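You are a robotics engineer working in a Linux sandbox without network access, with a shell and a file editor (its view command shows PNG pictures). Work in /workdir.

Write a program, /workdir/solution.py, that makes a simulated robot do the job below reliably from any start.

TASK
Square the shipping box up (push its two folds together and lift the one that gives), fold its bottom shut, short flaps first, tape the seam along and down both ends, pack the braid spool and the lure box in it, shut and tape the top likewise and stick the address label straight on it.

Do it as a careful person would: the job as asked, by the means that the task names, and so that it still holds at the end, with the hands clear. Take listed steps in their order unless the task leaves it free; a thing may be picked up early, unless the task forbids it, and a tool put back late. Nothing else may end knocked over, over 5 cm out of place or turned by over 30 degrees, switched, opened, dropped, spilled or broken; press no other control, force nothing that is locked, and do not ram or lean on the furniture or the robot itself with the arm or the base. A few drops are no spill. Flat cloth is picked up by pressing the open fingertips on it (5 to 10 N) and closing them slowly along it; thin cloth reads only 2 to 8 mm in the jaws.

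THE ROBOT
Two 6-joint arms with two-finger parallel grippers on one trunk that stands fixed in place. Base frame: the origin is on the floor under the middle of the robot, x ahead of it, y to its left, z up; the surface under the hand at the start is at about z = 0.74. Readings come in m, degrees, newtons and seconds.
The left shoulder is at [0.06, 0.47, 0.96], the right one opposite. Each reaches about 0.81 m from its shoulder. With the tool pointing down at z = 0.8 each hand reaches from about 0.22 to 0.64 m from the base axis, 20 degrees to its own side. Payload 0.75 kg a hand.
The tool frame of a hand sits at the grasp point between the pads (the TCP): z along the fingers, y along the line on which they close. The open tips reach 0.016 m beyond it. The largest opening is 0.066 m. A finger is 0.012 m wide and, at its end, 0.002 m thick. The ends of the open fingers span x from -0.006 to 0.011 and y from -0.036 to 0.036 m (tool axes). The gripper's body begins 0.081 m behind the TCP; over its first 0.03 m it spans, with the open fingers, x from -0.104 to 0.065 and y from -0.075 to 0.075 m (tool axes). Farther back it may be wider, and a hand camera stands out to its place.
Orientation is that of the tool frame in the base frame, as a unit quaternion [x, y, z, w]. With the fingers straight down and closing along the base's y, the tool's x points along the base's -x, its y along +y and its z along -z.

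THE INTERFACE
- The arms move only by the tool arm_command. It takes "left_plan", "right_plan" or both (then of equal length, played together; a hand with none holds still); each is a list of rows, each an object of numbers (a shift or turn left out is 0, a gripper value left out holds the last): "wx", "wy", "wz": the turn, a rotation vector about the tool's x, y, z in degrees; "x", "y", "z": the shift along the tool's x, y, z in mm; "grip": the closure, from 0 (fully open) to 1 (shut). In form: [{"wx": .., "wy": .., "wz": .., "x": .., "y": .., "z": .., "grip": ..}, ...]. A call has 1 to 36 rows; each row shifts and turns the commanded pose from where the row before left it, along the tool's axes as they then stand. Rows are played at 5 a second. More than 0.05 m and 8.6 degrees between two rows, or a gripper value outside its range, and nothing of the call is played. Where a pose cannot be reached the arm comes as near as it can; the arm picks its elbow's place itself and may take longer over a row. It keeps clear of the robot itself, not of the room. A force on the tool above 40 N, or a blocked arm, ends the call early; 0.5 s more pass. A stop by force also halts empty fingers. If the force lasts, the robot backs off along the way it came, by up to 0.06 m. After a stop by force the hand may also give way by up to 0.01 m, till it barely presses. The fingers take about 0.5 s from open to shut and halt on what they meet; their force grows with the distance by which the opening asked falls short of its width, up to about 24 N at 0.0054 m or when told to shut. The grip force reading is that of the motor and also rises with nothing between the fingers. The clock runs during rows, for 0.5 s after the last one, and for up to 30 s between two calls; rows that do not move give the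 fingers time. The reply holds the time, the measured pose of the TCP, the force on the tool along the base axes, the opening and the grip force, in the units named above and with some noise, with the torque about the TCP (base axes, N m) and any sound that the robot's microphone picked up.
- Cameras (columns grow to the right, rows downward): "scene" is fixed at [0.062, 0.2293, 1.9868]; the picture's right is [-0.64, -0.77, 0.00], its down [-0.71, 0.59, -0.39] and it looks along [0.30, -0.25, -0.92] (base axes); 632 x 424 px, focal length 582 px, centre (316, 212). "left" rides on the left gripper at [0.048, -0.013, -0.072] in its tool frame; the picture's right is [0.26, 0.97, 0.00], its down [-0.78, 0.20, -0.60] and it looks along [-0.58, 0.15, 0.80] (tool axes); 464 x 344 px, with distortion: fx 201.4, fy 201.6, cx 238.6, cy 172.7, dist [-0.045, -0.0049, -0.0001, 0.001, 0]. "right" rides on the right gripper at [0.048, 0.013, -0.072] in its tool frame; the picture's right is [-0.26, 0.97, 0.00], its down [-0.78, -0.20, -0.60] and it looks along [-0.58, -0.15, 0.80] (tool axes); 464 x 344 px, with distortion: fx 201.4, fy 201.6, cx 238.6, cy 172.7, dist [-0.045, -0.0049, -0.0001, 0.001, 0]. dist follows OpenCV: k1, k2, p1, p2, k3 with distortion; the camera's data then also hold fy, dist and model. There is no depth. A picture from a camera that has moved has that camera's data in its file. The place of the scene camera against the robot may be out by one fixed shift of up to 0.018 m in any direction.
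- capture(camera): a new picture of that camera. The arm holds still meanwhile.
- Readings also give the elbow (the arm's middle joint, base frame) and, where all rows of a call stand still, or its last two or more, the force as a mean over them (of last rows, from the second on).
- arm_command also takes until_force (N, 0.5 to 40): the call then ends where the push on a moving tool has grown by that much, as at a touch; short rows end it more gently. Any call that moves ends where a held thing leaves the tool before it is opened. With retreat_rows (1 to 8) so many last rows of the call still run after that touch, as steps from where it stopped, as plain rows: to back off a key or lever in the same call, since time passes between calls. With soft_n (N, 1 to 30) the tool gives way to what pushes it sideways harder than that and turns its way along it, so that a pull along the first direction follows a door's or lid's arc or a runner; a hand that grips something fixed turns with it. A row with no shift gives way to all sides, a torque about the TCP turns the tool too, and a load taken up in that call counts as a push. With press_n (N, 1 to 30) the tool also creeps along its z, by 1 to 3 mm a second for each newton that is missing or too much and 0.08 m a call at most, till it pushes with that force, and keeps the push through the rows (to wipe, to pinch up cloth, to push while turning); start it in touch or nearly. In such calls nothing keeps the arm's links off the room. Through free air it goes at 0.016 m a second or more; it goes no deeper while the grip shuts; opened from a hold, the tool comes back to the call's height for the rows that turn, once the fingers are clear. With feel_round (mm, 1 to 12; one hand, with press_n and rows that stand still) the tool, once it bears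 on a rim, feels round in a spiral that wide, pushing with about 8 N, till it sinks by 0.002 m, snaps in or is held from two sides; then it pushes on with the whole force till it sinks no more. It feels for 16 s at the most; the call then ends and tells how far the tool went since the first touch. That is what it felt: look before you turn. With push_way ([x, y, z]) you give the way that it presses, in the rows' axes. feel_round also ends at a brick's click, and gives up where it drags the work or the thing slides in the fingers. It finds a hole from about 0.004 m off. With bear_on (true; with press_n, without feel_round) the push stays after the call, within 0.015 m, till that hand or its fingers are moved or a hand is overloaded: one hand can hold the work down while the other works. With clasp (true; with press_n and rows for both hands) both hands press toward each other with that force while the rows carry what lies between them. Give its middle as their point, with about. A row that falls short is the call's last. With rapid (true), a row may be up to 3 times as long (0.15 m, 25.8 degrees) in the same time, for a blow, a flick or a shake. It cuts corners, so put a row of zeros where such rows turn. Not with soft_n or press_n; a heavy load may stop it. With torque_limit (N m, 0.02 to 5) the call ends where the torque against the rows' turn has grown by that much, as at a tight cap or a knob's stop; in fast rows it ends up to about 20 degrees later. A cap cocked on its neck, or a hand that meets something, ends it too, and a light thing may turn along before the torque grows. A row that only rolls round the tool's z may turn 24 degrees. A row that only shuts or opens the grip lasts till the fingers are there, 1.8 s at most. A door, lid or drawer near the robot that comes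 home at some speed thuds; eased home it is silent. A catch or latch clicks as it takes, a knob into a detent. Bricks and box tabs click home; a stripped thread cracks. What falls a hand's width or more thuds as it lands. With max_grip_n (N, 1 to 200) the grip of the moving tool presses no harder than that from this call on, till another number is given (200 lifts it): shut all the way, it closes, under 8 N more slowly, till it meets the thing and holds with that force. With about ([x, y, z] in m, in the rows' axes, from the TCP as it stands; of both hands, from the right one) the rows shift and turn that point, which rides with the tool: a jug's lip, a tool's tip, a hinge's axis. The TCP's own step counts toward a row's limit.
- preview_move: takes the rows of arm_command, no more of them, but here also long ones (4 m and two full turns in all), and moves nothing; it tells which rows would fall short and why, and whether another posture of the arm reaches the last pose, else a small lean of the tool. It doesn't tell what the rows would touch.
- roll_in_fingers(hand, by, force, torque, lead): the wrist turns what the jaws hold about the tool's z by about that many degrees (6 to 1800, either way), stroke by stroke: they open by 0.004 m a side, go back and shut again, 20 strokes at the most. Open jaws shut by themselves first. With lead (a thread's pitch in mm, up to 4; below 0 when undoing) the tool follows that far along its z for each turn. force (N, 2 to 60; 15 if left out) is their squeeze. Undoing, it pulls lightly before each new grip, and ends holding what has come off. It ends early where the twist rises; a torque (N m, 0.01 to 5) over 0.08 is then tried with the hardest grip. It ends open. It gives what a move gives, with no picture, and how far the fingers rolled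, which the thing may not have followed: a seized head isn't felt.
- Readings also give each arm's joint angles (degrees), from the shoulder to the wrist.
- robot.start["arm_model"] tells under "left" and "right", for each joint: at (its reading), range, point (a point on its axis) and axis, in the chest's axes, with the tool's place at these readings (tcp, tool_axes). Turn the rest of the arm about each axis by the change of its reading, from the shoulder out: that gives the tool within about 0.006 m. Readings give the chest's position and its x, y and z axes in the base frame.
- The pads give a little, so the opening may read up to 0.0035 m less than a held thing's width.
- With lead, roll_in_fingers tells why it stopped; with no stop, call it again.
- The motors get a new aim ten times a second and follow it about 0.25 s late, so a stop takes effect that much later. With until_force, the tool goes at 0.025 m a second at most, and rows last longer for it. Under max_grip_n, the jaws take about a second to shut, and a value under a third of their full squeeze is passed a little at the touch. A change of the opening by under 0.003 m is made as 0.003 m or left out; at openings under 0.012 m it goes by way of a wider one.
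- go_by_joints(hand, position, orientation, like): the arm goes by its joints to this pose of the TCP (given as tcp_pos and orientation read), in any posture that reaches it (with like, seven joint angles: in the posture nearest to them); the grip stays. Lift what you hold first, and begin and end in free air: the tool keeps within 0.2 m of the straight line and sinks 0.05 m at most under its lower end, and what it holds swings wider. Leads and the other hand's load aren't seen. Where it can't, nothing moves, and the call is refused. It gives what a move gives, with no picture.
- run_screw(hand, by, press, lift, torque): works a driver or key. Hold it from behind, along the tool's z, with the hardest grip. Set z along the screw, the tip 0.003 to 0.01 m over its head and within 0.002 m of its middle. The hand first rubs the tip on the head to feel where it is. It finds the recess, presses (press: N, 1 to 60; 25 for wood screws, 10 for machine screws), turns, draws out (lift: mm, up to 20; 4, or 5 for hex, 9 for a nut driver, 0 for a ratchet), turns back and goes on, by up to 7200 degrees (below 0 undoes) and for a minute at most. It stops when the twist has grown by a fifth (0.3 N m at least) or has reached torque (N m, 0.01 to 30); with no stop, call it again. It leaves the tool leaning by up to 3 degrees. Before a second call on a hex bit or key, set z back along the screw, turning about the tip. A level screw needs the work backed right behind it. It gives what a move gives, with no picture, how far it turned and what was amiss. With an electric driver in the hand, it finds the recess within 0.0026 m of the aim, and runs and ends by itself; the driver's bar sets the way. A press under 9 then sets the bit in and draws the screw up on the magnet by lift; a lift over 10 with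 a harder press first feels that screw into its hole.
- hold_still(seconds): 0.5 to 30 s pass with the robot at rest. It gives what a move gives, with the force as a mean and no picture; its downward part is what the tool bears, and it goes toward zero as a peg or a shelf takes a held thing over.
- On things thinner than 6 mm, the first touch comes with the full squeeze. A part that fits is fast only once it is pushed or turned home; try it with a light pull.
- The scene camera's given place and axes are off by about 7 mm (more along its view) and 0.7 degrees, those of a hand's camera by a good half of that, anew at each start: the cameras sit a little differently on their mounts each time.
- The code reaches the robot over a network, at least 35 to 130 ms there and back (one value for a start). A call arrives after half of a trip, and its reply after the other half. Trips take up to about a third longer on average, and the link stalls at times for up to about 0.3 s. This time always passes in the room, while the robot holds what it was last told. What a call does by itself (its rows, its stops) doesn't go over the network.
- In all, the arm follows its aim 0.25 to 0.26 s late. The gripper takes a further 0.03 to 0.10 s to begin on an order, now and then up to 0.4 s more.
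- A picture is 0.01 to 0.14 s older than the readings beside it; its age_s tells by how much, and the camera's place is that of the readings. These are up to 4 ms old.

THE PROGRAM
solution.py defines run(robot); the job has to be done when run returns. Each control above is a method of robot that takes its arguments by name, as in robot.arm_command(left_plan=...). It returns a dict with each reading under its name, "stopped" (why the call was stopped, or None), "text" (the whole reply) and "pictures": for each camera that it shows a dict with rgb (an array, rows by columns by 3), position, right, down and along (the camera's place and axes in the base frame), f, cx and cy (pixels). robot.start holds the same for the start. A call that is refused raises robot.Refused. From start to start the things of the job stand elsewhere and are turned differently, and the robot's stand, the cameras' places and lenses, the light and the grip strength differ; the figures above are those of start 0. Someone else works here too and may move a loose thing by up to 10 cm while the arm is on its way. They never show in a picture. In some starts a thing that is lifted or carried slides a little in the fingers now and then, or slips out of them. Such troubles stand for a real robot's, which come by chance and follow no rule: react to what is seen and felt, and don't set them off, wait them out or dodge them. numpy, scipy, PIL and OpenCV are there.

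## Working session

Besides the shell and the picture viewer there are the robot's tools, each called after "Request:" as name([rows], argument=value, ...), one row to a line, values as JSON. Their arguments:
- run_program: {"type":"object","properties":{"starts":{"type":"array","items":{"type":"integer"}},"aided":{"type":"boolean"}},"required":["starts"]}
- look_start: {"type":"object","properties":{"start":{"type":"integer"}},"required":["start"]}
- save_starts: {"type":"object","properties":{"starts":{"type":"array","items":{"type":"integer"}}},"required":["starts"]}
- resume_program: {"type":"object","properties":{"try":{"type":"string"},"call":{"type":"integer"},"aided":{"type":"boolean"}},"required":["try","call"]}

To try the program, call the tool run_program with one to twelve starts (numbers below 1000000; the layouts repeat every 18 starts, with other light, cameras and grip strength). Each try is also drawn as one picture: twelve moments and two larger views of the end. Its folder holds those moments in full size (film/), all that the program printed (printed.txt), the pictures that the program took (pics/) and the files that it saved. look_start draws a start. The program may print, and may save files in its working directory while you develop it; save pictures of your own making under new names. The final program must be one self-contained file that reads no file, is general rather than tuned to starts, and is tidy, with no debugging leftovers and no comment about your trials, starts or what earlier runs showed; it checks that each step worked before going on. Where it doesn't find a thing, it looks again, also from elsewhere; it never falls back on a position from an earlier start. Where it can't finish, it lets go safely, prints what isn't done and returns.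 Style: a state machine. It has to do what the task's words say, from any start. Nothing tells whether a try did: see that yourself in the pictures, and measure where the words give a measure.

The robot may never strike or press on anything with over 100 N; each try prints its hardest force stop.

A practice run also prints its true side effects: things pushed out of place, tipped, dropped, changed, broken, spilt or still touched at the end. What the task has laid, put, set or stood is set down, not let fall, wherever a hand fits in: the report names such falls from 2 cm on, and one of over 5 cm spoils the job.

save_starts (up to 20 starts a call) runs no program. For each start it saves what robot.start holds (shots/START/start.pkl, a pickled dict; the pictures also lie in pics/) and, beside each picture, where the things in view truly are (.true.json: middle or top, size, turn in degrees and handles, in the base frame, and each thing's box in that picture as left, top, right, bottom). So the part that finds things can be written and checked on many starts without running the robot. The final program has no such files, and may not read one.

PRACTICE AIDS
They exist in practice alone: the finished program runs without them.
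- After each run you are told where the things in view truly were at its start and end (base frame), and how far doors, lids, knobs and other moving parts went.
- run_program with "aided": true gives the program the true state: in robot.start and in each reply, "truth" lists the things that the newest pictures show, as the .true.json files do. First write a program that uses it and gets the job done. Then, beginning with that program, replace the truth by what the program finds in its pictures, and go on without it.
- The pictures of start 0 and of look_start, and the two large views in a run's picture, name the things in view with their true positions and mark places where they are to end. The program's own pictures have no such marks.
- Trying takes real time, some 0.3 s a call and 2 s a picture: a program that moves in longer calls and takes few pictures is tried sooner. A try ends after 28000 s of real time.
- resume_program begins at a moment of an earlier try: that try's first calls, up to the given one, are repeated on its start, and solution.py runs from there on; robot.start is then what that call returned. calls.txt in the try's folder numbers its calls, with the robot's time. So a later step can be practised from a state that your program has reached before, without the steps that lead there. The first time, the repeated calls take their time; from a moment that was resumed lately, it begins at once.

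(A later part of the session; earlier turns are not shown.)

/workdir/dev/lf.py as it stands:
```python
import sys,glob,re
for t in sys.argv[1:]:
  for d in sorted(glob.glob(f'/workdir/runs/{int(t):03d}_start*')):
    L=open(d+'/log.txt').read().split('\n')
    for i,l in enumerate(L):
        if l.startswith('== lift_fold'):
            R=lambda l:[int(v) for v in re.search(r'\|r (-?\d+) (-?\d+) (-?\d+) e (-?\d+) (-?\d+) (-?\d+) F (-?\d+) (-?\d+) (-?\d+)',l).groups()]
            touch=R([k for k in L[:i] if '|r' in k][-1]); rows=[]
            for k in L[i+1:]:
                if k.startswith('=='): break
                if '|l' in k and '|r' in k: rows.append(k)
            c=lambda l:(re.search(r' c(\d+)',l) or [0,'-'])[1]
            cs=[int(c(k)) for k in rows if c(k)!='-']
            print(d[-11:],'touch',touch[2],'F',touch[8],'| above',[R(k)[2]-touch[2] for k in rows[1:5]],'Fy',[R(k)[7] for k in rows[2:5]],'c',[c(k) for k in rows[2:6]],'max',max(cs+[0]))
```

```bash
cd /workdir; dev/S 115 54 61 66 | sed 's/(LIM.-[0-9]*) //g; s/| .*//' | cut -c1-600; dev/W near 115 | cut -c1-260; python3 dev/lf.py 115 | cut -c10-120 | grep -v "max 9"; F=1 C=170 dev/R 115 66 76 96 | grep -B6 "stopped"
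```

```text
54: Su0 PlBl44 PuFo68 ChOp78 PlBl83 PuFo94 LiFo105 ChOp123 PlBl128 PuFo151 ChOp162 PlBl167 PuFo177 LiFo188 ChOp218 PiFl223 LiBl227 TaFrFl232 OpBo239 ChSq246 FoShFl250 FoLoFl260 ChFl296 FeGu297 StTa309 FiTa333 ReGu371 ChGu384 ChTa386 TuOv391 #391 
61: Su0 PlBl44 PuFo67 LiFo78 ChOp93 PlBl98 PuFo124 LiFo134 ChOp164 PiFl169 LiBl173 TaFrFl178 OpBo185 ChSq192 FoShFl196 FoLoFl206 ChFl242 FeGu243 StTa255 FiTa279 ReGu311 ChGu324 ChTa326 TuOv331 #331 
66: Su0 PlBl44 PuFo67 LiFo78 (#87stopped in row 3 (left hand): the force on the tool passed its limit) (TROUBLE in lift_fold) Re87 ChOp90 PlBl95 PuFo106 LiFo118 ChOp148 PiFl153 LiBl158 TaFrFl163 OpBo170 ChSq177 FoShFl181 FoLoFl191 ChFl227 FeGu228 StTa241 FiTa265 ReGu299 ChGu312 ChTa314 TuOv320 #320 
26#200 114:-7,15,f0R 128:-7,12,f1 -11,-1,f0 -11,-16,f1 -14,-15,f2 -19,-17,f2R -19,-24,f2 -18,-26,f2R -17,-34,f3 -17,-44,f3 -18,-49,f3R -19,-52,f3 177:-18,-52,f3 198:-18,-10,f3
29#199 113:-6,15,f0RR 125:-3,13,f0 -8,-4,f0 -4,-14,f0 -7,-14,f1 -8,-16,f1R -8,-24,f2R -6,-35,f2 -7,-44,f2R -6,-48,f1 171:-4,-48,f1 192:-3,-6,f1
39#197 118:5,14,f0R 133:8,6,f0 143:5,-3,f0 5,-16,f0 6,-15,f1 6,-14,f1 3,-19,f2R 3,-26,f2 5,-28,f2 6,-34,f4 2,-41,f7R 2,-47,f7 1,-57,f7 1,-63,f7 189:5,-59,f6
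50#202 113:4,15,f0R 134:3,4,f0 143:2,-8,f0 0,-19,f0 -1,-20,f2 -1,-19,f1 1,-20,f2R 1,-30,f2 3,-32,f2 -1,-37,f3 0,-44,f6R 1,-49,f6 1,-61,f6 2,-68,f6 190:5,-66,f7
52#200 110:-3,15,f1RR 123:0,13,f1 -8,-8,f0 -8,-18,f1 -7,-21,f2 -8,-21,f3 -10,-25,f4 -8,-32,f6R -7,-41,f7R -10,-51,f7 -9,-60,f7 -9,-65,f7 -9,-65,f7 -12,-70,f8 189:-10,-67,f7
54#309 111:0,16,f1R 130:1,10,f1 142:-4,-10,f0 -4,-21,f0 -3,-18,f0 -3,-20,f1 -6,-25,f2R -4,-33,f3 -6,-38,f4R -3,-46,f4 -2,-58,f5 -2,-60,f6 -3,-66,f7 -2,-66,f6 186:0,-67,f6
61#255 116:7,14,f0R 133:8,5,f0 144:2,-7,f0 3,-17,f0 4,-17,f1 4,-18,f1R 4,-27,f1R 6,-39,f2 6,-50,f2 6,-51,f2R 5,-55,f2 179:7,-55,f3
66#241 119:7,15,f1R 6,3,f0 148:8,-3,f0 6,-13,f0 5,-11,f0 7,-12,f1 4,-16,f2R 7,-22,f2 8,-23,f2R 7,-32,f1 6,-43,f2R 6,-49,f2 182:9,-50,f2
54 touch 758 F 18 | above [4, 4, 14, 33] Fy [-16, -16, -18] c ['2', '2', '2', '2'] max 21
61 touch 759 F 22 | above [7, 6, 19, 19] Fy [-16, 0, 0] c ['2', '2', '-', '-'] max 2
66 touch 755 F 11 | above [5, 6, 16, 35] Fy [-17, -18, -16] c ['-', '6', '12', '18'] max 18
#82 |l 383 -20 756 e 3 2 2 F -8 19 5 |r 466 -444 760 e -1 0 0 F 8 -8 -3 || 425 -227 747 y102 c2 [0 0 0 ? 0 0 0 ?]
#83 |l 384 -20 756 e 4 1 2 F -1 13 9 |r 465 -444 761 e -3 -1 1 F 8 -17 -2
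#84 |l 384 -20 756 e 4 1 2 F 0 12 11 |r 464 -444 771 e -4 -1 -1 F 6 -18 -4 || 425 -227 752 y102 c6 [0 0 0 ? 0 0 0 ?]
#85 |l 384 -20 756 e 3 2 2 F -8 25 10 |r 463 -442 790 e -4 -1 0 F 6 -16 -2 || 425 -226 761 y102 c12 [0 0 0 ? 0 0 0 ?]
#86 |l 385 -21 756 e 3 3 2 F -15 36 9 |r 463 -438 808 e -3 0 0 F 5 -16 -1 || 425 -226 770 y102 c18 [0 0 0 ? 0 0 0 ?]
#87 |l 385 -23 756 e 2 4 2 F 1 -4 0 |r 465 -442 814 e 1 -6 -11 F 2 -1 1 || 426 -227 772 y102 c12 [0 0 0 ? 0 0 0 ?]
    !! stopped in row 3 (left hand): the force on the tool passed its limit at 40 N (the readings are from after the stop); the commanded pose is now the mea []
```

```bash
cd /workdir; F=1 C=190 dev/R 115 54 65 123 | grep -v thing | sed 's/ \[[-0? ]*\]//' | cut -c1-150
```

```text
#65 |l 408 -76 859 e 6 3 -4 F 1 -0 -3 w0.0 |r 421 -322 868 e 1 -1 -2 F -0 1 -3 w0.0 || 448 -164 747 y89 c2
      seen 440 -165 747 y89 c2
== push_folds end 0
#69 |l 446 55 866 e 2 0 2 F -8 9 -1 |r 439 -388 864 e 3 0 1 F -0 1 1 || 447 -164 747 y89 c2
      seen 440 -165 747 y89 c2
#73 |l 446 56 827 e 2 0 3 F 1 -1 2 |r 436 -387 824 e 1 0 0 F 1 -0 2 || 448 -164 747 y89 c2
#74 |l 444 55 824 e 0 -1 0 F -5 7 1
#75 |l 444 55 805 e 0 0 1 F 1 -2 2 |r 437 -387 803 e 1 1 0 F 2 1 3
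#76 |l 445 55 786 e 1 0 2 F 0 -1 2 |r 436 -387 783 e 1 1 0 F 2 1 2
#77 |l 446 51 774 e 2 -4 7 F 0 -2 7 |r 437 -386 765 e 1 1 -1 F -0 1 3
#78 |l 445 55 859 e 0 0 -5 F -0 1 -3 |r 437 -389 862 e 1 -1 -1 F 2 0 -4
== check_open end 0
#79 |l 398 24 988 e 36 4 -38 F 8 -10 2 |r 433 -325 1008 e 31 -21 -86 F 0 0 -4
#80 |l 362 19 1022 e 0 -1 -3 F 7 -8 2 |r 403 -304 1094 e 1 0 0 F -0 -0 -4
      seen 440 -165 748 y89 c2
== place_blank end 0
#84 |l 302 343 1017 e 1 0 -1 F 6 -2 1 || 447 -164 747 y89 c2
#87 |r 459 -422 1063 e -11 148 33 F 0 1 3
#88 |r 472 -555 1033 e 2 15 3 F 2 -1 3 || 447 -164 747 y89 c2
#89 |r 470 -570 1029 e 0 0 -1 F -0 1 2
      seen 440 -166 747 y89 c2
== push_folds end 0
#95 |l 444 53 866 e -1 -1 1 F -6 6 0 |r 436 -388 863 e 0 0 -1 F 2 -0 3 || 448 -164 747 y89 c2
      seen 440 -165 747 y89 c2
#99 |l 443 53 826 e -1 -2 2 F 1 -1 2 |r 436 -387 824 e 1 0 1 F 1 -1 2 || 448 -164 747 y89 c2
#100 |l 446 57 824 e 2 2 0 F -7 7 1
#101 |l 444 56 822 e 0 0 -2 F 8 -7 -1
#102 |l 444 55 805 e -1 0 1 F 0 -2 3 |r 436 -387 803 e 1 0 0 F 1 -0 2
#103 |l 444 55 786 e 0 0 1 F 0 -1 3 |r 437 -387 783 e 1 1 0 F 2 -0 3
#104 |l 442 51 771 e -2 -4 5 F -3 3 5 |r 436 -387 765 e 1 0 0 F 1 -0 2
#105 |l 441 49 764 e -3 -7 11 F -6 6 12 |r 436 -388 758 e 0 0 5 F -6 -4 18
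== lift_fold end 0
#106 |l 442 48 762 e -3 -6 8 F -6 5 9 |r 432 -387 759 e -3 -1 -4 F 2 0 -5
#107 |r 439 -385 764 e 3 2 1 F -3 0 -4
#108 |r 435 -387 762 e -1 -1 -1 F 6 2 -4
#109 |l 444 46 762 e -1 -4 8 F -10 19 10 |r 434 -385 762 e -2 -4 -1 F 1 -8 -4 || 450 -166 747 y89 c2
#110 |l 444 45 762 e 0 -4 8 F -10 28 12 |r 433 -384 762 e -2 -3 -1 F 1 -16 -1 || 453 -166 747 y90 c2
#111 |l 444 45 762 e 0 -4 8 F -6 24 12 |r 432 -384 772 e -4 -3 -3 F 2 -16 -5 || 454 -166 751 y91 c2
#112 |l 444 45 762 e 1 -3 8 F -12 31 12 |r 435 -383 791 e -1 -4 -2 F 0 -18 -4 || 456 -165 760 y91 c2
#113 |l 444 45 762 e 1 -1 8 F -8 27 13 |r 437 -381 810 e 0 -4 0 F 0 -19 -3 || 457 -164 770 y91 c2
#114 |l 446 43 763 e 4 0 8 F -6 28 14 |r 439 -380 826 e 1 -7 -1 F -1 -20 -1 || 458 -164 778 y91 c2
#115 || 459 -163 779 y91 c25
#116 |l 445 36 765 e 3 -7 11 F -5 14 10 |r 441 -379 819 e 3 -1 2 F 2 -9 5 || 460 -165 774 y92 c21
#117 |l 445 37 765 e 3 -7 10 F 1 1 7 |r 438 -383 806 e 0 -3 0 F 1 -2 3 || 458 -167 768 y91 c17
#118 |l 445 37 764 e 3 -7 10 F -0 2 6 |r 439 -386 796 e 1 -3 1 F 1 -2 3 || 458 -168 763 y91 c13
#119 |l 445 37 764 e 3 -7 9 F 4 -3 5 |r 438 -389 784 e 0 -3 -1 F -1 -3 2 || 458 -169 758 y91 c10
#120 |l 444 37 763 e 2 -6 9 F -6 7 6 |r 438 -389 774 e 1 -2 0 F -2 -2 3 || 458 -169 752 y91 c6
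#121 |l 444 37 763 e 2 -6 9 F -2 3 6 |r 439 -390 763 e 1 -2 0 F 0 -1 3 || 459 -169 747 y92 c2
#122 |l 442 42 763 e 0 -9 9 F 7 -10 4 |r 438 -395 762 e 1 1 -1 F -0 -0 0 || 457 -165 747 y92 c2
#123 |l 442 56 838 e 0 2 -6 F -0 -0 -4 |r 438 -403 851 e 0 0 -1 F -0 1 -4 || 456 -159 747 y92 c2
== check_open end 0
```

```bash
cd /workdir/dev; python3 plan.py | cut -c1-110; cd ..; F=1 C=190 dev/R 115 54 149 188 | grep -v thing | sed 's/ \[[-0? ]*\]//' | cut -c1-150 | grep "seen\|#16[01]\|#18[78]"
```

```text
0: [ 0.4   -0.175] 0 -> [ 0.45 -0.17] 0 lean 5 endreach 95 t4.0 foot-spool 4, foot-label 5, foot-gun 8, l-labe
1: [ 0.359 -0.092] -17 -> [ 0.4   -0.102] -8 lean 5 endreach 142 t3.7 foot-spool 6, foot-gun 3, l-spool 11, r-
2: [ 0.4   -0.175] 0 -> [ 0.4   -0.155] 0 lean 5 endreach 103 t3.7 end-spool 12
3: [ 0.4   -0.225] 0 -> [ 0.4   -0.215] 4 lean 5 endreach 58 t4.7 end-spool 12
4: [ 0.45  -0.175] 0 -> [ 0.4 -0.2] -4 lean 5 endreach 71 t4.0 foot-spool 10, foot-gun 9, r-gun 6, end-spool 1
5: [ 0.404 -0.249] 13 -> [ 0.4   -0.239] 12 lean 5 endreach 38 t5.3 foot-spool -0, foot-gun -2, l-spool 6, r-g
6: [ 0.351 -0.184] 15 -> [ 0.4   -0.214] 12 lean 5 endreach 57 t3.7 
7: [ 0.4   -0.175] 0 -> [ 0.4   -0.155] 0 lean 5 endreach 103 t3.8 end-spool 12
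8: [ 0.45  -0.225] 0 -> [ 0.42  -0.225] 12 lean 5 endreach 49 t4.6 foot-gun 11
9: [ 0.365 -0.134] 16 -> [ 0.4   -0.089] 12 lean 5 endreach 145 t3.7 end-spool 12
10: [ 0.392 -0.205] 9 -> [ 0.42  -0.185] 12 lean 5 endreach 79 t4.2 foot-gun 11, r-gun 11
11: [ 0.45  -0.225] 0 -> [ 0.45  -0.205] 0 lean 8 endreach 69 t4.5 
12: [ 0.42  -0.204] 13 -> [ 0.42  -0.229] 12 lean 5 endreach 46 t4.2 end-spool 12
13: [ 0.468 -0.217] 6 -> [ 0.4   -0.197] 8 lean 5 endreach 71 t4.3 end-spool 12
14: [ 0.383 -0.191] 2 -> [ 0.4   -0.196] 4 lean 5 endreach 72 t4.0 end-spool 12
15: [ 0.42  -0.131] -9 -> [ 0.4   -0.121] -8 lean 5 endreach 129 t3.3 
16: [ 0.488 -0.155] 17 -> [ 0.42 -0.14] 0 lean 5 endreach 115 t3.2 end-spool 12
17: [ 0.457 -0.204] 7 -> [ 0.44  -0.194] 0 lean 5 endreach 76 t2.8 end-spool 12
      seen 451 -166 747 y91 c2
      seen 450 -166 747 y91 c2
#160 |l 448 54 787 e 0 0 3 F 1 -1 2 |r 454 -388 784 e 1 0 0 F 1 1 3
#161 |l 449 51 775 e 1 -4 8 F 1 -2 6 |r 454 -388 766 e 1 0 0 F 1 0 3
      seen 450 -166 748 y91 c2
      seen 451 -166 747 y91 c2
      seen 450 -166 747 y91 c2
#187 |l 446 51 771 e -1 -4 5 F 2 -1 5 |r 454 -388 766 e 1 0 0 F 0 -0 2
#188 |l 445 48 762 e -3 -6 8 F -4 4 11 |r 455 -388 758 e 1 0 5 F -5 -3 15
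```

```bash
cd /workdir; wc -l src/*; grep -n "HAND_POINTS\|def push_place" src/*.py
```

```text
  441 src/a_core.py
  472 src/b_see.py
  237 src/c_poses.py
  957 src/d_job.py
 2107 total
src/a_core.py:210:HAND_POINTS = np.array([(x, side * y, z) for side in (1, -1) for x, y, z in (
src/a_core.py:216:    return pose[0] + HAND_POINTS @ pose[1].T
src/c_poses.py:55:def push_place(box, solids, enough):
```

```bash
cd /workdir; cat src/c_poses.py
```

```text
# ------------------------------------------------------------------------ poses at the work

PARK = {'left': (V(0.30, 0.42, 1.05), DOWN), 'right': (V(0.30, -0.52, 1.08), DOWN)}
CAMERA_AT = {'left': V(0.048, -0.013, -0.072), 'right': V(0.048, 0.013, -0.072)}
CAMERA_ALONG = {'left': V(-0.58, 0.15, 0.80), 'right': V(-0.58, -0.15, 0.80)}
TIP_EDGE = V(0.008, 0, 0.016)
PUSH_ROOM = np.array([(x * (0.136 if y < 0.21 else 0.055), side * y, 0.012) for side in (1, -1)
                      for x in np.linspace(-1, 1, 7) for y in np.linspace(0.085, 0.245, 5)])
TRUNK = blocks([slab(-0.2, 0.19, -0.3, 0.3, 0, 0.838)])


def look(hand, target, R, distance, above=14):
    """The pose with the tool axes R whose camera sees the target so many degrees above its middle."""
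    along = CAMERA_ALONG[hand]
    return target - R @ (unit(rot(np.cross(Z, along), -above) @ along) * distance + CAMERA_AT[hand]), R


def blank_hold(hand, box, aside, z):
    """Shut fingers on the flat box; the left ones so far aside, toward their arm."""
    if hand == 'left':
        return at(box.on_front(-0.035, aside, z), box.axes @ lean(V(-0.4, 1, 0), 35, rot(Z, -68) @ DOWN))
    return at(box.on_back(-0.02, -0.06, z), box.axes @ lean(V(0, -1, 0), 15, rot(Z, 68) @ DOWN))


def fold_push(hand, box, out=0.0, up=0.0):
    """Both open fingertips so far outside a fold of the lying box, and so far up from just under it.
    The hand leans out as far as it must to clear the wall and to reach there."""
    side, fold = (1, box.on_front(0, 0.12, -0.004)) if hand == 'left' else (-1, box.on_back(0, -0.12, -0.01))
    way = side * box.axes[:, 1]
    least = max(box.corner - math.degrees(way[2]) - 47, 5) if hand == 'left' else 14
    for leaning in np.linspace(least, 42, 15):
        pose = at(fold + out * way + (up + 0.0001 * (leaning - 14)) * Z, facing(-way, -leaning), TIP_EDGE)
        if stretch(hand, pose) < REACH - 0.008:
            break
    return pose


def slid(box, corner):
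    """Where the lying box has slid to when its folds are pushed together to a corner angle."""
    _, y, z = box.middle
    square = box.moved((0.44, np.clip(-0.31, y - 0.07, y), z), rot(Z, 6))
    return box.toward(square, 1 - cosd(corner) / cosd(box.corner))


def pushed_open(box, corner):
    """The lying box at a corner angle. Near square its left fold rises, to keep the hand there above loose things."""
    level = box.opened(corner)
    tipped = level.moved(level.middle, box.axes @ rot(X, 0.28 * max(corner - 68, 0)))
    tipped.middle += level.on_front(0, -0.12) - tipped.on_front(0, -0.12)
    return tipped


def push_place(box, solids, enough):
    """The flat box at the nearest place where it and the hands at its folds have room."""
    def footprint(one):
        return one.middle + PUSH_ROOM @ one.axes.T

    def room(goal):
        hands = [fold_push(hand, goal, 0.025) for hand in HANDS]
        hands.append(fold_push('left', pushed_open(slid(goal, 85), 85), 0.008))
        points = np.vstack([footprint(goal), *map(hand_points, hands)])
        free = min(clearance(points, solids), farthest + enough - footprint(goal)[:, 0].max(), enough)
        upright = min(-hands[0][1][2, 2], 0.98)
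        return 1000 * free + 100 * upright - 60 * np.linalg.norm(footprint(goal) - footprint(box), axis=1).max()
    farthest = max(0.6, footprint(box)[:, 0].max())
    return max((box.moved((x, box.middle[1] + aside, box.middle[2]), rot(Z, yaw)) for x in np.linspace(0.4, 0.48, 9)
                for aside in np.linspace(-0.1, 0.1, 41) for yaw in range(-8, 13, 4)), key=room)


def back_pinch(box, splay, radius=0.073):
    out = box.axes @ V(-cosd(splay), 0, sind(splay))
    return box.on_back(-0.051, 0.08, 0.002) + radius * out, frame_x(-out, -box.axes[:, 1])


def astride_flap(box):
    """The open right hand round the back flap of the lying box, as low as the trunk allows."""
    pinch = back_pinch(box, 35)
    return shifted(pinch, -np.clip(pinch[0][2] - 0.848, 0.026, 0.034) * Z)


def front_pinch(box, splay, radius=0.062):
    out = box.axes @ V(-cosd(splay), 0, -sind(splay))
    return box.on_front(-0.051, -0.08, -0.002) + radius * out, frame_x(-out, -box.axes[:, 1])


def clear_splay(box):
    """How far the left hand leans out on the front flap to clear the right one on the back flap."""
    return max(60 - 0.85 * box.corner, 14)


def flap_pinch(hand, box, splay):
    """A hand on its long flap of the standing box."""
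    return front_pinch(box, splay, 0.068) if hand == 'left' else back_pinch(box, splay, 0.068)


def back_brace(rim, z, splay=0.0):
    """The half-open right hand astride the back flap: one fingertip outside its foot, one on the far short flap.
    Higher up, it keeps the flap's edge between the fingers."""
    m, S = rim
    return at(m + S @ V(0.06, -0.071 - (0.17 + sind(splay)) * np.clip(z, 0, 0.085), z),
              lean(S[:, 0], 5, frame_x(-Z, -S[:, 0])))


def short_push(rim, end, inward, z, leaning):
    m, S = rim
    out = S[:, 0] * end
    R = lean(-S[:, 1], 5, lean(out, leaning, rot(Z, -35 if end > 0 else 25) @ frame_y(-Z, -S[:, 0])))
    return at(m + out * (0.12 - inward) + Z * z, R)


def short_sweep(rim, end):
    """Shut fingers fold a short flap in, and on down into the box so that it stays level."""
    path = []
    for fold in range(-25, 126, 6):
        radius = 0.058 - max(fold, 0) * 0.00002
        path.append(short_push(rim, end, radius * sind(fold) - 0.004 * max(0, cosd(fold)),
                               radius * cosd(fold) - 0.002, 19 + 6 * max(0, 1 - fold / 90)))
    deeper = [short_push(rim, end, 0.034, -0.052, 10), short_push(rim, end, 0.014, -0.06, 6)]
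    return path + chain(path[-1], deeper, 0.005)


def long_push(rim, side, fold, z=0.0):
    """Shut fingers on the outside of a long flap: the left hand's on the front one (side 1)."""
    m, S = rim
    out = S[:, 1] * side
    if side > 0:
        R = lean(out, 26, lean(-S[:, 0], 28, frame_x(-Z, 0.6 * out - S[:, 0])))
    else:
        R = lean(out, 38 - 0.3 * min(0, fold) + 0.1 * max(fold, 0), lean(S[:, 0], 18, frame_x(-Z, out)))
    return at(m - 0.052 * S[:, 0] + out * (0.086 - 0.062 * sind(fold) + 0.004 * max(0, cosd(fold)))
              + Z * (0.003 + 0.062 * cosd(fold) + z), R)


def facing(toward, leaning):
    """Tool axes with the wrist and its camera leaning toward a level direction."""
    return lean(toward, leaning, frame_x(-Z, toward))


def wrist_toward(point, toward, leaning):
    return at(point, facing(toward, leaning))


def straddle(rim, across, z):
    """The open left hand with a fingertip on each long flap."""
    m, S = rim
    return wrist_toward(m + S @ V(0.01, across, z), rot(Z, -28) @ -S[:, 0], 45)


def side_hold(rim, z):
    """The left hand on the front flap, clear of the seam."""
    m, S = rim
    return wrist_toward(m + S @ V(-0.03, 0.058, z), rot(Z, 18) @ S[:, 1], 42)


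def clasp(hand, key, gap=0.0):
    """Open fingertips on a long wall. The key gives the point between the hands, the box's yaw, its turn
    about the line between the hands, and each hand's slant. Only tips that stand nearly square grip the card."""
    across = rot(Z, key[3]) @ Y
    out, roll, slant = (across, -12, key[5]) if hand == 'left' else (-across, 30, key[6])
    up = rot(across, key[4] + roll) @ Z
    point = key[:3] + out * (0.087 + gap) + (0.006 * out + 0.02 * Z * (hand == 'left')) * abs(sind(slant))
    return at(point, frame_x(-out * cosd(slant) - up * sind(slant), up))


def end_look(hand, rim):
    """A hand's camera looks at its end of the box."""
    m, S = rim
    if hand == 'left':
        return look(hand, m + S @ V(-0.12, 0, -0.02), facing(S @ unit(V(-1, 0.3, 0)), 25), 0.24, 20)
    return look(hand, m + S @ V(0.12, 0, -0.02), facing(S @ unit(V(1, -0.5, 0)), 22), 0.2, 25)


def nudge(rim, across, z):
    """The open left hand with both fingertips before the front wall."""
    m, S = rim
    return at(m + S @ V(0, across, z), lean(unit(V(-0.4, 1, 0)), 28, frame_x(-Z, S[:, 1])))


def label_pinch(point, along, pitch, slant):
    """The fingers above and below the label's end, which runs on `along` and downward by `pitch`."""
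    return at(point, frame_y(along * cosd(pitch) - Z * sind(pitch), -Z) @ rot(Y, -slant))


def label_look(rim):
    m, S = rim
    return look('right', m + 0.03 * S[:, 1], facing(S @ unit(V(0.5, -1, 0)), 0), 0.24, 14)


def dab(point, S):
    return wrist_toward(point, S @ unit(V(0.5, -1, 0)), 12)


def item_grip(place, offset, turned, leaning, tilt):
    """The left hand on an item, so far from its middle; it leans so much more than it must, and tilts to one side."""
    toward = rot(Z, turned) @ place[1][:, 0]
    return at(place[0] - offset * toward + 0.015 * Z, rot(toward, tilt) @ facing(toward, 25 + leaning))


def roomiest(place, offset, symmetry, solids, enough):
    """The angles of the grip on an item that has the most room, to the blocks and to the arm's limits."""
    def room(angles):
        pose = item_grip(place, offset, *angles)
        free = 1000 * min(clearance(hand_points(pose) + up * Z, solids) for up in (0, 0.025, 0.05))
        limits = min(margin('left', pose), margin('left', shifted(pose, 0.15 * Z)))
        awry = angles[1] ** 2 + angles[2] ** 2
        return min(free, 2 * limits, enough) + 0.1 * min(free, 25) + 0.05 * limits - 0.025 * awry
    return max(itertools.product(range(0, 360, symmetry), (0, 7, 14), range(-21, 22, 7)), key=room)


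def gun_axes(S, tilt):
    """The gun's axes over the seam, nose down, tilted so far toward the seam's near end."""
    return rot(S[:, 1], -tilt) @ np.column_stack([-Z, S[:, 0], -S[:, 1]])


def gun_tool(G, pitch):
    return frame_y(G @ V(cosd(pitch), 0, -sind(pitch)), -G[:, 1])


def gun_grip(gun, raised, tip=V(0.004, 0, -0.018)):
    """Upright fingers on the handle of the gun, which is raised so many degrees about its nose."""
    p, G = gun
    return at(p + G @ (NOSE + rot(Y, raised) @ (tip - NOSE)), gun_tool(G, 90))


def gun_aloft(gun):
    """The hand with the gun, high up on the line from the shoulder to the gun's place."""
    out = unit((gun[0] - SHOULDER['right']) * V(1, 1, 0))
    return SHOULDER['right'] + 0.34 * out + 0.11 * Z, gun_tool(gun[1], 90)


def grippable(gun):
    """The gun's pose, turned a little where the wrist's last joint would not reach it."""
    p, G = gun
    off = wrap(heading(G[:, 0]) - heading(p - SHOULDER['right']))
    return p, rot(Z, math.copysign(max(abs(off), 10), off + 2) - off) @ G
```

```bash
cd /workdir; cat src/a_core.py
```

```text
"""Squares a flat shipping box, tapes its bottom, packs it, tapes its top and labels it.

The program first calibrates both arms and all cameras on the flat box. From then on it works in
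one true frame, finds things by fitting their outlines in the pictures, and runs a state machine
in which every state checks its result before it names the next one.
"""
import contextlib
import itertools
import math
from collections import namedtuple

import cv2
import numpy as np
from scipy.spatial.transform import Rotation

# ---------------------------------------------------------------------------------- geometry

X, Y, Z = np.eye(3)
TABLE = 0.74
HANDS = ('left', 'right')


class Trouble(Exception):
    """A step cannot be carried out."""


def V(*values):
    return np.array(values, float)


def unit(v):
    return np.asarray(v, float) / np.linalg.norm(v)


def sind(degrees):
    return math.sin(math.radians(degrees))


def cosd(degrees):
    return math.cos(math.radians(degrees))


def heading(v):
    return math.degrees(math.atan2(v[1], v[0]))


def wrap(degrees, period=360):
    return (degrees + period / 2) % period - period / 2


def turn(vector):
    """The rotation matrix of a rotation vector in degrees."""
    return cv2.Rodrigues(np.radians(np.asarray(vector, float)))[0]


def rot(axis, degrees):
    return turn(unit(axis) * degrees)


def turn_of(R):
    return np.degrees(Rotation.from_matrix(R).as_rotvec())


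def frame_y(z, y):
    """Axes with the given z, and y as near to the given one as that allows."""
    z = unit(z)
    y = unit(y - z * (y @ z))
    return np.column_stack([np.cross(y, z), y, z])


def frame_x(z, x):
    """Axes with the given z, and x as near to the given one as that allows."""
    z = unit(z)
    x = unit(x - z * (x @ z))
    return np.column_stack([x, np.cross(z, x), z])


DOWN = frame_y(-Z, Y)
TIP = V(0, 0, 0.016)


def lean(toward, degrees, R=DOWN):
    """The tool axes R with the wrist leaning toward a level direction."""
    return rot(np.cross(Z, toward), degrees) @ R


def at(point, R, offset=TIP):
    """The tool pose that puts the fingertips (or another point of the tool) on a point."""
    return point - R @ offset, R


def shifted(pose, by):
    return pose[0] + by, pose[1]


def backed(pose, by):
    return shifted(pose, -by * pose[1][:, 2])


def blend(a, b, part):
    return a[0] + (b[0] - a[0]) * part, a[1] @ turn(turn_of(a[1].T @ b[1]) * part)


def steps_between(a, b, shift, angle):
    return max(1, math.ceil(np.linalg.norm(b[0] - a[0]) / shift),
               math.ceil(np.linalg.norm(turn_of(a[1].T @ b[1])) / angle))


def line(a, b, n):
    return [blend(a, b, k / n) for k in range(1, n + 1)]


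def chain(start, poses, shift=0.03, angle=6.0):
    path = []
    for pose in poses:
        path += line(start, pose, steps_between(start, pose, shift, angle))
        start = pose
    return path


# -------------------------------------------------------------------------------- kinematics

SHOULDER = {'left': V(0.06, 0.47, 0.96), 'right': V(0.06, -0.47, 0.96)}
READING_SIGN = {'left': V(-1, 1, 1, -1, 1, -1), 'right': np.ones(6)}
UPPER_ARM, FOREARM, HAND, ELBOW_KINK, REACH = 0.3059, 0.300, 0.1998, 11.31, 0.598
LOW, HIGH = V(-175, -104, 2, -175, -105, -175), V(175, 70, 178, 175, 126, 175)


def fk(hand, q):
    """The TCP, the tool's axes, the elbow and the wrist at the joint angles q."""
    waist = turn(Z * q[0])
    elbow = SHOULDER[hand] + waist @ turn(Y * (q[1] + ELBOW_KINK)) @ Z * UPPER_ARM
    fore = waist @ turn(Y * (q[1] + q[2]))
    wrist = elbow + fore @ Z * FOREARM
    R = fore @ turn(Z * q[3]) @ turn(Y * q[4]) @ turn(Z * q[5])
    return wrist + R @ Z * HAND, R, elbow, wrist


def stretch(hand, pose):
    return np.linalg.norm(pose[0] - HAND * pose[1][:, 2] - SHOULDER[hand])


def within_reach(hand, pose):
    """The pose, drawn level toward the shoulder till the arm reaches it."""
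    inward = unit((SHOULDER[hand] - pose[0] + HAND * pose[1][:, 2]) * V(1, 1, 0))
    ways = [shifted(pose, by * inward) for by in np.arange(0, 0.15, 0.002)]
    return next((way for way in ways if stretch(hand, way) < REACH), ways[-1])


def ik(hand, pose, near=None):
    """The joint angles that come nearest to a pose; of the two wrists, the one like `near`."""
    w = pose[0] - HAND * pose[1][:, 2] - SHOULDER[hand]
    d = np.clip(np.linalg.norm(w), 0.06, UPPER_ARM + FOREARM - 0.001)
    bend = 180 - math.degrees(math.acos((UPPER_ARM ** 2 + FOREARM ** 2 - d * d) / (2 * UPPER_ARM * FOREARM)))
    raised = math.degrees(math.atan2(math.hypot(w[0], w[1]), w[2])
                          - math.acos((UPPER_ARM ** 2 + d * d - FOREARM ** 2) / (2 * UPPER_ARM * d)))
    M = (turn(Z * heading(w)) @ turn(Y * (raised + bend))).T @ pose[1]
    roll, pitch = heading(M[:, 2]), math.degrees(math.acos(np.clip(M[2, 2], -1, 1)))
    twist = heading((-M[2, 0], M[2, 1]))
    arm = [heading(w), raised - ELBOW_KINK, bend + ELBOW_KINK]
    both = V(*arm, roll, pitch, twist), V(*arm, wrap(roll + 180), -pitch, wrap(twist + 180))
    return both[0] if near is None else min(both, key=lambda q: np.abs(q - near).sum())


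def margin(hand, pose):
    """Roughly how many degrees are left to the nearest limit of the arm at this pose."""
    q = ik(hand, pose)
    return min(np.min(q - LOW), np.min(HIGH - q), (REACH - stretch(hand, pose)) * 300)


def jacobian(hand, q):
    p, R, elbow, wrist = fk(hand, q)
    waist = turn(Z * q[0])
    fore = waist @ turn(Y * (q[1] + q[2]))
    axes = np.array([Z, waist @ Y, waist @ Y, fore @ Z, fore @ turn(Z * q[3]) @ Y, R @ Z])
    points = np.array([SHOULDER[hand], SHOULDER[hand], elbow, wrist, wrist, wrist])
    return np.vstack([np.cross(axes, p - points).T, axes.T])


def slab(x0, x1, y0, y1, z0, z1):
    """A block as its middle, axes and half sizes."""
    return V(x0 + x1, y0 + y1, z0 + z1) / 2, np.eye(3), V(x1 - x0, y1 - y0, z1 - z0) / 2


def rod(a, b, radius):
    along = unit(b - a)
    return (a + b) / 2, frame_y(along, X if abs(along[0]) < 0.9 else Y), V(radius, radius, np.linalg.norm(b - a) / 2)


def blocks(slabs, p=np.zeros(3), R=np.eye(3)):
    """Blocks given in the frame (p, R), as three arrays in the outer frame."""
    middles, axes, halves = (np.array(column) for column in zip(*slabs))
    return p + middles @ R.T, R @ axes, halves


def joined(*groups):
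    return tuple(np.concatenate(column) for column in zip(*groups))


def finger_slabs(opening):
    slabs = [slab(-0.03, 0.03, -0.08, 0.08, -0.11, -0.078)]
    for side, (z0, z1, thick, wide) in itertools.product((1, -1), (
            (-0.01, 0.019, 0.009, 0.012), (-0.035, -0.01, 0.018, 0.02), (-0.08, -0.035, 0.04, 0.027))):
        slabs.append(slab(-wide, wide, *sorted((side * (opening / 2 - 0.003), side * (opening / 2 + thick))), z0, z1))
    return slabs


BODY_SLABS = [slab(0.03, 0.075, -0.035, 0.035, -0.11, -0.065), slab(-0.115, -0.03, -0.035, 0.035, -0.155, -0.1),
              slab(-0.045, 0.045, -0.045, 0.045, -0.23, -0.11)]
HAND_POINTS = np.array([(x, side * y, z) for side in (1, -1) for x, y, z in (
    (0, 0.036, 0.016), (0, 0.046, -0.012), (0, 0.066, -0.05), (0, 0.075, -0.09), (0.065, 0.025, -0.065),
    (0.065, 0.025, -0.11), (-0.11, 0.025, -0.105), (-0.11, 0.025, -0.15), (0, 0.04, -0.2))])


def hand_points(pose):
    return pose[0] + HAND_POINTS @ pose[1].T


def clearance(points, solids):
    """How far some points stay from some blocks."""
    middles, axes, halves = solids
    return (np.abs((points - middles[:, None]) @ axes) - halves[:, None]).max(2).min()


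# ------------------------------------------------------------------------------------ motion

STIFFNESS = V(43, 265, 227, 78, 37, 10.4)       # N m per radian of each joint
FRICTION_LAG = V(0.3, 0.55, 0.5, 0.3, 0.15, 0.3)  # degrees by which each joint trails its aim
MOST_LOAD = V(7, 0.5, 0.5, 7, 3, 0)
MOST_STRETCH = 0.602  # from the shoulder to the wrist; any farther, and the elbow may snap through
WRENCH_STEP = V(1, 1, 2, 0.25, 0.25, 0.25)


class Arm:
    """Turns the true poses that are wanted of one arm into the poses to command.

    The command leads the wanted pose by the arm's calibration, its sag, its friction, and the
    give of its soft joints under the force that the hand is to exert.
    """

    def __init__(self, hand):
        self.hand = hand
        self.zero, self.base = np.zeros(6), np.zeros(3)
        self.way, self.bias, self.load, self.load_goal, self.wrench, self.wrench_goal = np.zeros((6, 6))
        self.q = self.want = self.command = None

    def unload(self):
        self.bias, self.load, self.load_goal, self.wrench, self.wrench_goal = np.zeros((5, 6))

    def true_pose(self, q):
        p, R = fk(self.hand, q)[:2]
        return p + self.base, R

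    def joints(self, pose, near=None):
        return ik(self.hand, shifted(pose, -self.base), near)

    def sag(self, q):
        p, _, elbow, wrist = fk(self.hand, q)
        out = turn(Z * q[0]) @ X
        upper, fore, tool = (elbow - SHOULDER[self.hand]) @ out, (wrist - elbow) @ out, (p - wrist) @ out
        return V(0, 0.4 - 3.2 * upper - 3.0 * fore - 1.3 * tool, -0.55, 0, -0.17 - 2.3 * tool, 0)

    def aim(self, pose):
        q = self.joints(pose, self.q)
        self.way = np.clip(self.way + (q - self.q) / 0.3, -1, 1)
        self.load = self.load + np.clip(self.load_goal - self.load, -0.7, 0.7)
        self.wrench = self.wrench + np.clip(self.wrench_goal - self.wrench, -WRENCH_STEP, WRENCH_STEP)
        give = np.degrees(jacobian(self.hand, q).T @ self.wrench / STIFFNESS)
        motor = q - self.zero + give + self.sag(q) + FRICTION_LAG * self.way + self.bias + self.load
        p, R, _, wrist = fk(self.hand, np.clip(motor, LOW + 1.5, HIGH - 1.5))
        out = wrist - SHOULDER[self.hand]
        self.q, self.want, self.command = q, pose, (p - max(np.linalg.norm(out) - MOST_STRETCH, 0) * unit(out), R)
        return self.command


def row(a, b, grip):
    """The row of a plan that leads from one pose to another."""
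    values = np.r_[a[1].T @ (b[0] - a[0]) * 1000, turn_of(a[1].T @ b[1]), [] if grip is None else grip]
    return dict(zip(('x', 'y', 'z', 'wx', 'wy', 'wz', 'grip'), values.tolist()))


class Blocked(Trouble):
    """A move was cut short."""


class Body:
    """The two arms, moved along paths of true poses."""

    def __init__(self, robot):
        self.robot, self.last, self.rips = robot, robot.start, 0
        self.arms = {hand: Arm(hand) for hand in HANDS}
        self.start_afresh(*HANDS)

    def call(self, name, **arguments):
        reply = getattr(self.robot, name)(**arguments)
        if 'left_tcp_pos' in reply:
            self.last = reply
        self.rips += sum(text.count(' rip') for text in reply['text'].split('\n') if text.startswith('heard'))
        return reply

    def read_pose(self, hand):
        return np.array(self.last[hand + '_tcp_pos']), Rotation.from_quat(self.last[hand + '_orientation']).as_matrix()

    def read_joints(self, hand):
        rough = np.delete(self.last[hand + '_joint angles'], 2) * READING_SIGN[hand]
        q = ik(hand, self.read_pose(hand), rough)
        return q if abs(q[4]) > 5 else rough

    def joints(self, hand):
        return self.read_joints(hand) + self.arms[hand].zero

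    def pose(self, hand):
        return self.arms[hand].true_pose(self.joints(hand))

    def want(self, hand):
        return self.arms[hand].want

    def lag(self, hand):
        """Where the hand is, from where it is wanted."""
        return self.pose(hand)[0] - self.want(hand)[0]

    def opening(self, hand):
        return self.last[hand + '_gripper_width']

    def outline(self, seen_by):
        """Blocks round all of the robot that can hide things from a camera."""
        groups = []
        for hand in HANDS:
            _, _, elbow, wrist = fk(hand, self.joints(hand))
            own = hand == seen_by
            groups.append(blocks(finger_slabs(self.opening(hand)) + BODY_SLABS * (not own), *self.pose(hand)))
            groups.append(blocks([rod(SHOULDER[hand], elbow, 0.045), rod(elbow, wrist, 0.04)]))
        return joined(*groups)

    def reset(self, hand, pose=None):
        """Goes through free air to a pose by the joints, which also renews the commanded pose."""
        arm = self.arms[hand]
        pose = pose or self.pose(hand)
        arm.unload()
        arm.q = arm.joints(pose)
        p, R = arm.aim(pose)
        self.call('go_by_joints', hand=hand, position=p.tolist(),
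                  orientation=Rotation.from_matrix(R).as_quat().tolist(),
                  like=np.insert(arm.q * READING_SIGN[hand], 2, 0).tolist())

    def commands(self, paths):
        """The poses to command for these paths, from the present ones on and one row apart."""
        commands = {hand: [self.arms[hand].command] for hand in paths}
        for i in range(max(map(len, paths.values()))):
            legs = {hand: (self.want(hand), path[min(i, len(path) - 1)]) for hand, path in paths.items()}
            parts = max(steps_between(*leg, 0.034, 6.2) for leg in legs.values())
            for part in range(1, parts + 1):
                aims = {hand: self.arms[hand].aim(blend(*leg, part / parts)) for hand, leg in legs.items()}
                count = max(steps_between(commands[hand][-1], aims[hand], 0.048, 8.4) for hand in paths)
                for hand, poses in commands.items():
                    poses += line(poses[-1], aims[hand], count)
        return commands

    def play(self, grip=None, max_grip_n=None, **paths):
        """Plays a path for one or both hands; `grip` gives hands their closures."""
        commands, extra = self.commands(paths), {'max_grip_n': max_grip_n} if max_grip_n else {}
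        plans = {hand + '_plan': [row(*pair, (grip or {}).get(hand)) for pair in zip(poses, poses[1:])]
                 for hand, poses in commands.items()}
        for first in range(0, max(map(len, plans.values())), 36):
            reply = self.call('arm_command', **{name: plan[first:first + 36] for name, plan in plans.items()}, **extra)
            if reply['stopped'] or 'out of reach' in reply['text']:
                self.start_afresh(*paths)
                for hand in () if reply['stopped'] else paths:
                    self.reset(hand)
                raise Blocked(reply['stopped'] or 'a pose was out of reach')

    def start_afresh(self, *hands):
        """Takes the poses where the hands are for the wanted and commanded ones."""
        for hand in hands:
            arm = self.arms[hand]
            arm.q, arm.want, arm.command = self.joints(hand), self.pose(hand), self.read_pose(hand)
            arm.unload()

    def move(self, step=0.03, rows=1, grip=None, max_grip_n=None, **goals):
        """Takes one or both hands straight to their goals."""
        for hand in grip or {}:
            goals.setdefault(hand, self.want(hand))
        n = max(rows, *(steps_between(self.want(hand), goal, step, 6.0) for hand, goal in goals.items()))
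        self.play(grip, max_grip_n, **{hand: line(self.want(hand), goal, n) for hand, goal in goals.items()})

    def shift(self, step=0.03, **shifts):
        self.move(step, **{hand: shifted(self.want(hand), by) for hand, by in shifts.items()})

    def grip(self, force=None, **closures):
        self.move(rows=6 if force else 4, grip=closures, max_grip_n=force)

    def joint_path(self, hand, goal, floor):
        """A path that is straight in the joints, raised where the hand would sink below the floor."""
        arm = self.arms[hand]
        q0, q1 = arm.q, arm.joints(goal)
        n = math.ceil(np.linalg.norm(q1 - q0) / 6) + 1
        path = [arm.true_pose(q0 + (q1 - q0) * k / n) for k in range(n + 1)]
        points = np.array([hand_points(pose) for pose in path])
        lowest = points[..., 2].min(1)
        ramps = [lowest[end] + 2 * np.linalg.norm((points - points[end])[..., :2], axis=2).max(1) for end in (0, -1)]
        floors = np.minimum(floor, np.minimum(*ramps))
        return [shifted(pose, Z * lift) for pose, lift in zip(path, np.maximum(floors - lowest, 0))][1:]

    def swing(self, floor=1.0, grip=None, **goals):
        """Takes one or both hands through free air to their goals, whatever turn that needs."""
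        self.play(grip, **{hand: self.joint_path(hand, goal, floor) for hand, goal in goals.items()})

    def settle(self, *hands, within=0.0015):
        """Takes out what is left between the wanted and the measured poses, in free air."""
        for _ in range(2):
            off = [hand for hand in hands if np.linalg.norm(self.lag(hand)) > within]
            for hand in off:
                arm = self.arms[hand]
                error = np.clip(arm.q - self.joints(hand), -1.0, 1.0)
                error *= np.abs(error) > 0.08
                arm.way = np.where(error != 0, np.sign(error), arm.way)
                arm.bias = np.clip(arm.bias + 0.5 * error, -1.0, 1.0)
            if off:
                self.play(**{hand: [self.want(hand)] * 2 for hand in off})

    def track(self, every=3, **paths):
        """Plays paths against a side load, which it learns on the way from the joints' give."""
        for first in range(0, max(map(len, paths.values())), every):
            self.play(**{hand: path[first:first + every] or path[-1:] for hand, path in paths.items()})
            for hand in paths:
                arm = self.arms[hand]
                arm.load_goal = np.clip(arm.load + 0.9 * (arm.q - self.joints(hand)), -MOST_LOAD, MOST_LOAD)

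    def exert(self, hand, *forces):
        """From the next move on the hand exerts these forces, each given with its offset from the TCP."""
        self.arms[hand].wrench_goal = sum((np.r_[f, np.cross(offset, f)] for f, offset in forces), np.zeros(6))

    def press(self, hand, force):
        self.exert(hand, (force, np.zeros(3)))

    def relax(self, *hands):
        for hand in hands:
            self.arms[hand].load_goal, self.arms[hand].wrench_goal = np.zeros((2, 6))

    def wait(self, seconds):
        self.call('hold_still', seconds=seconds)
```

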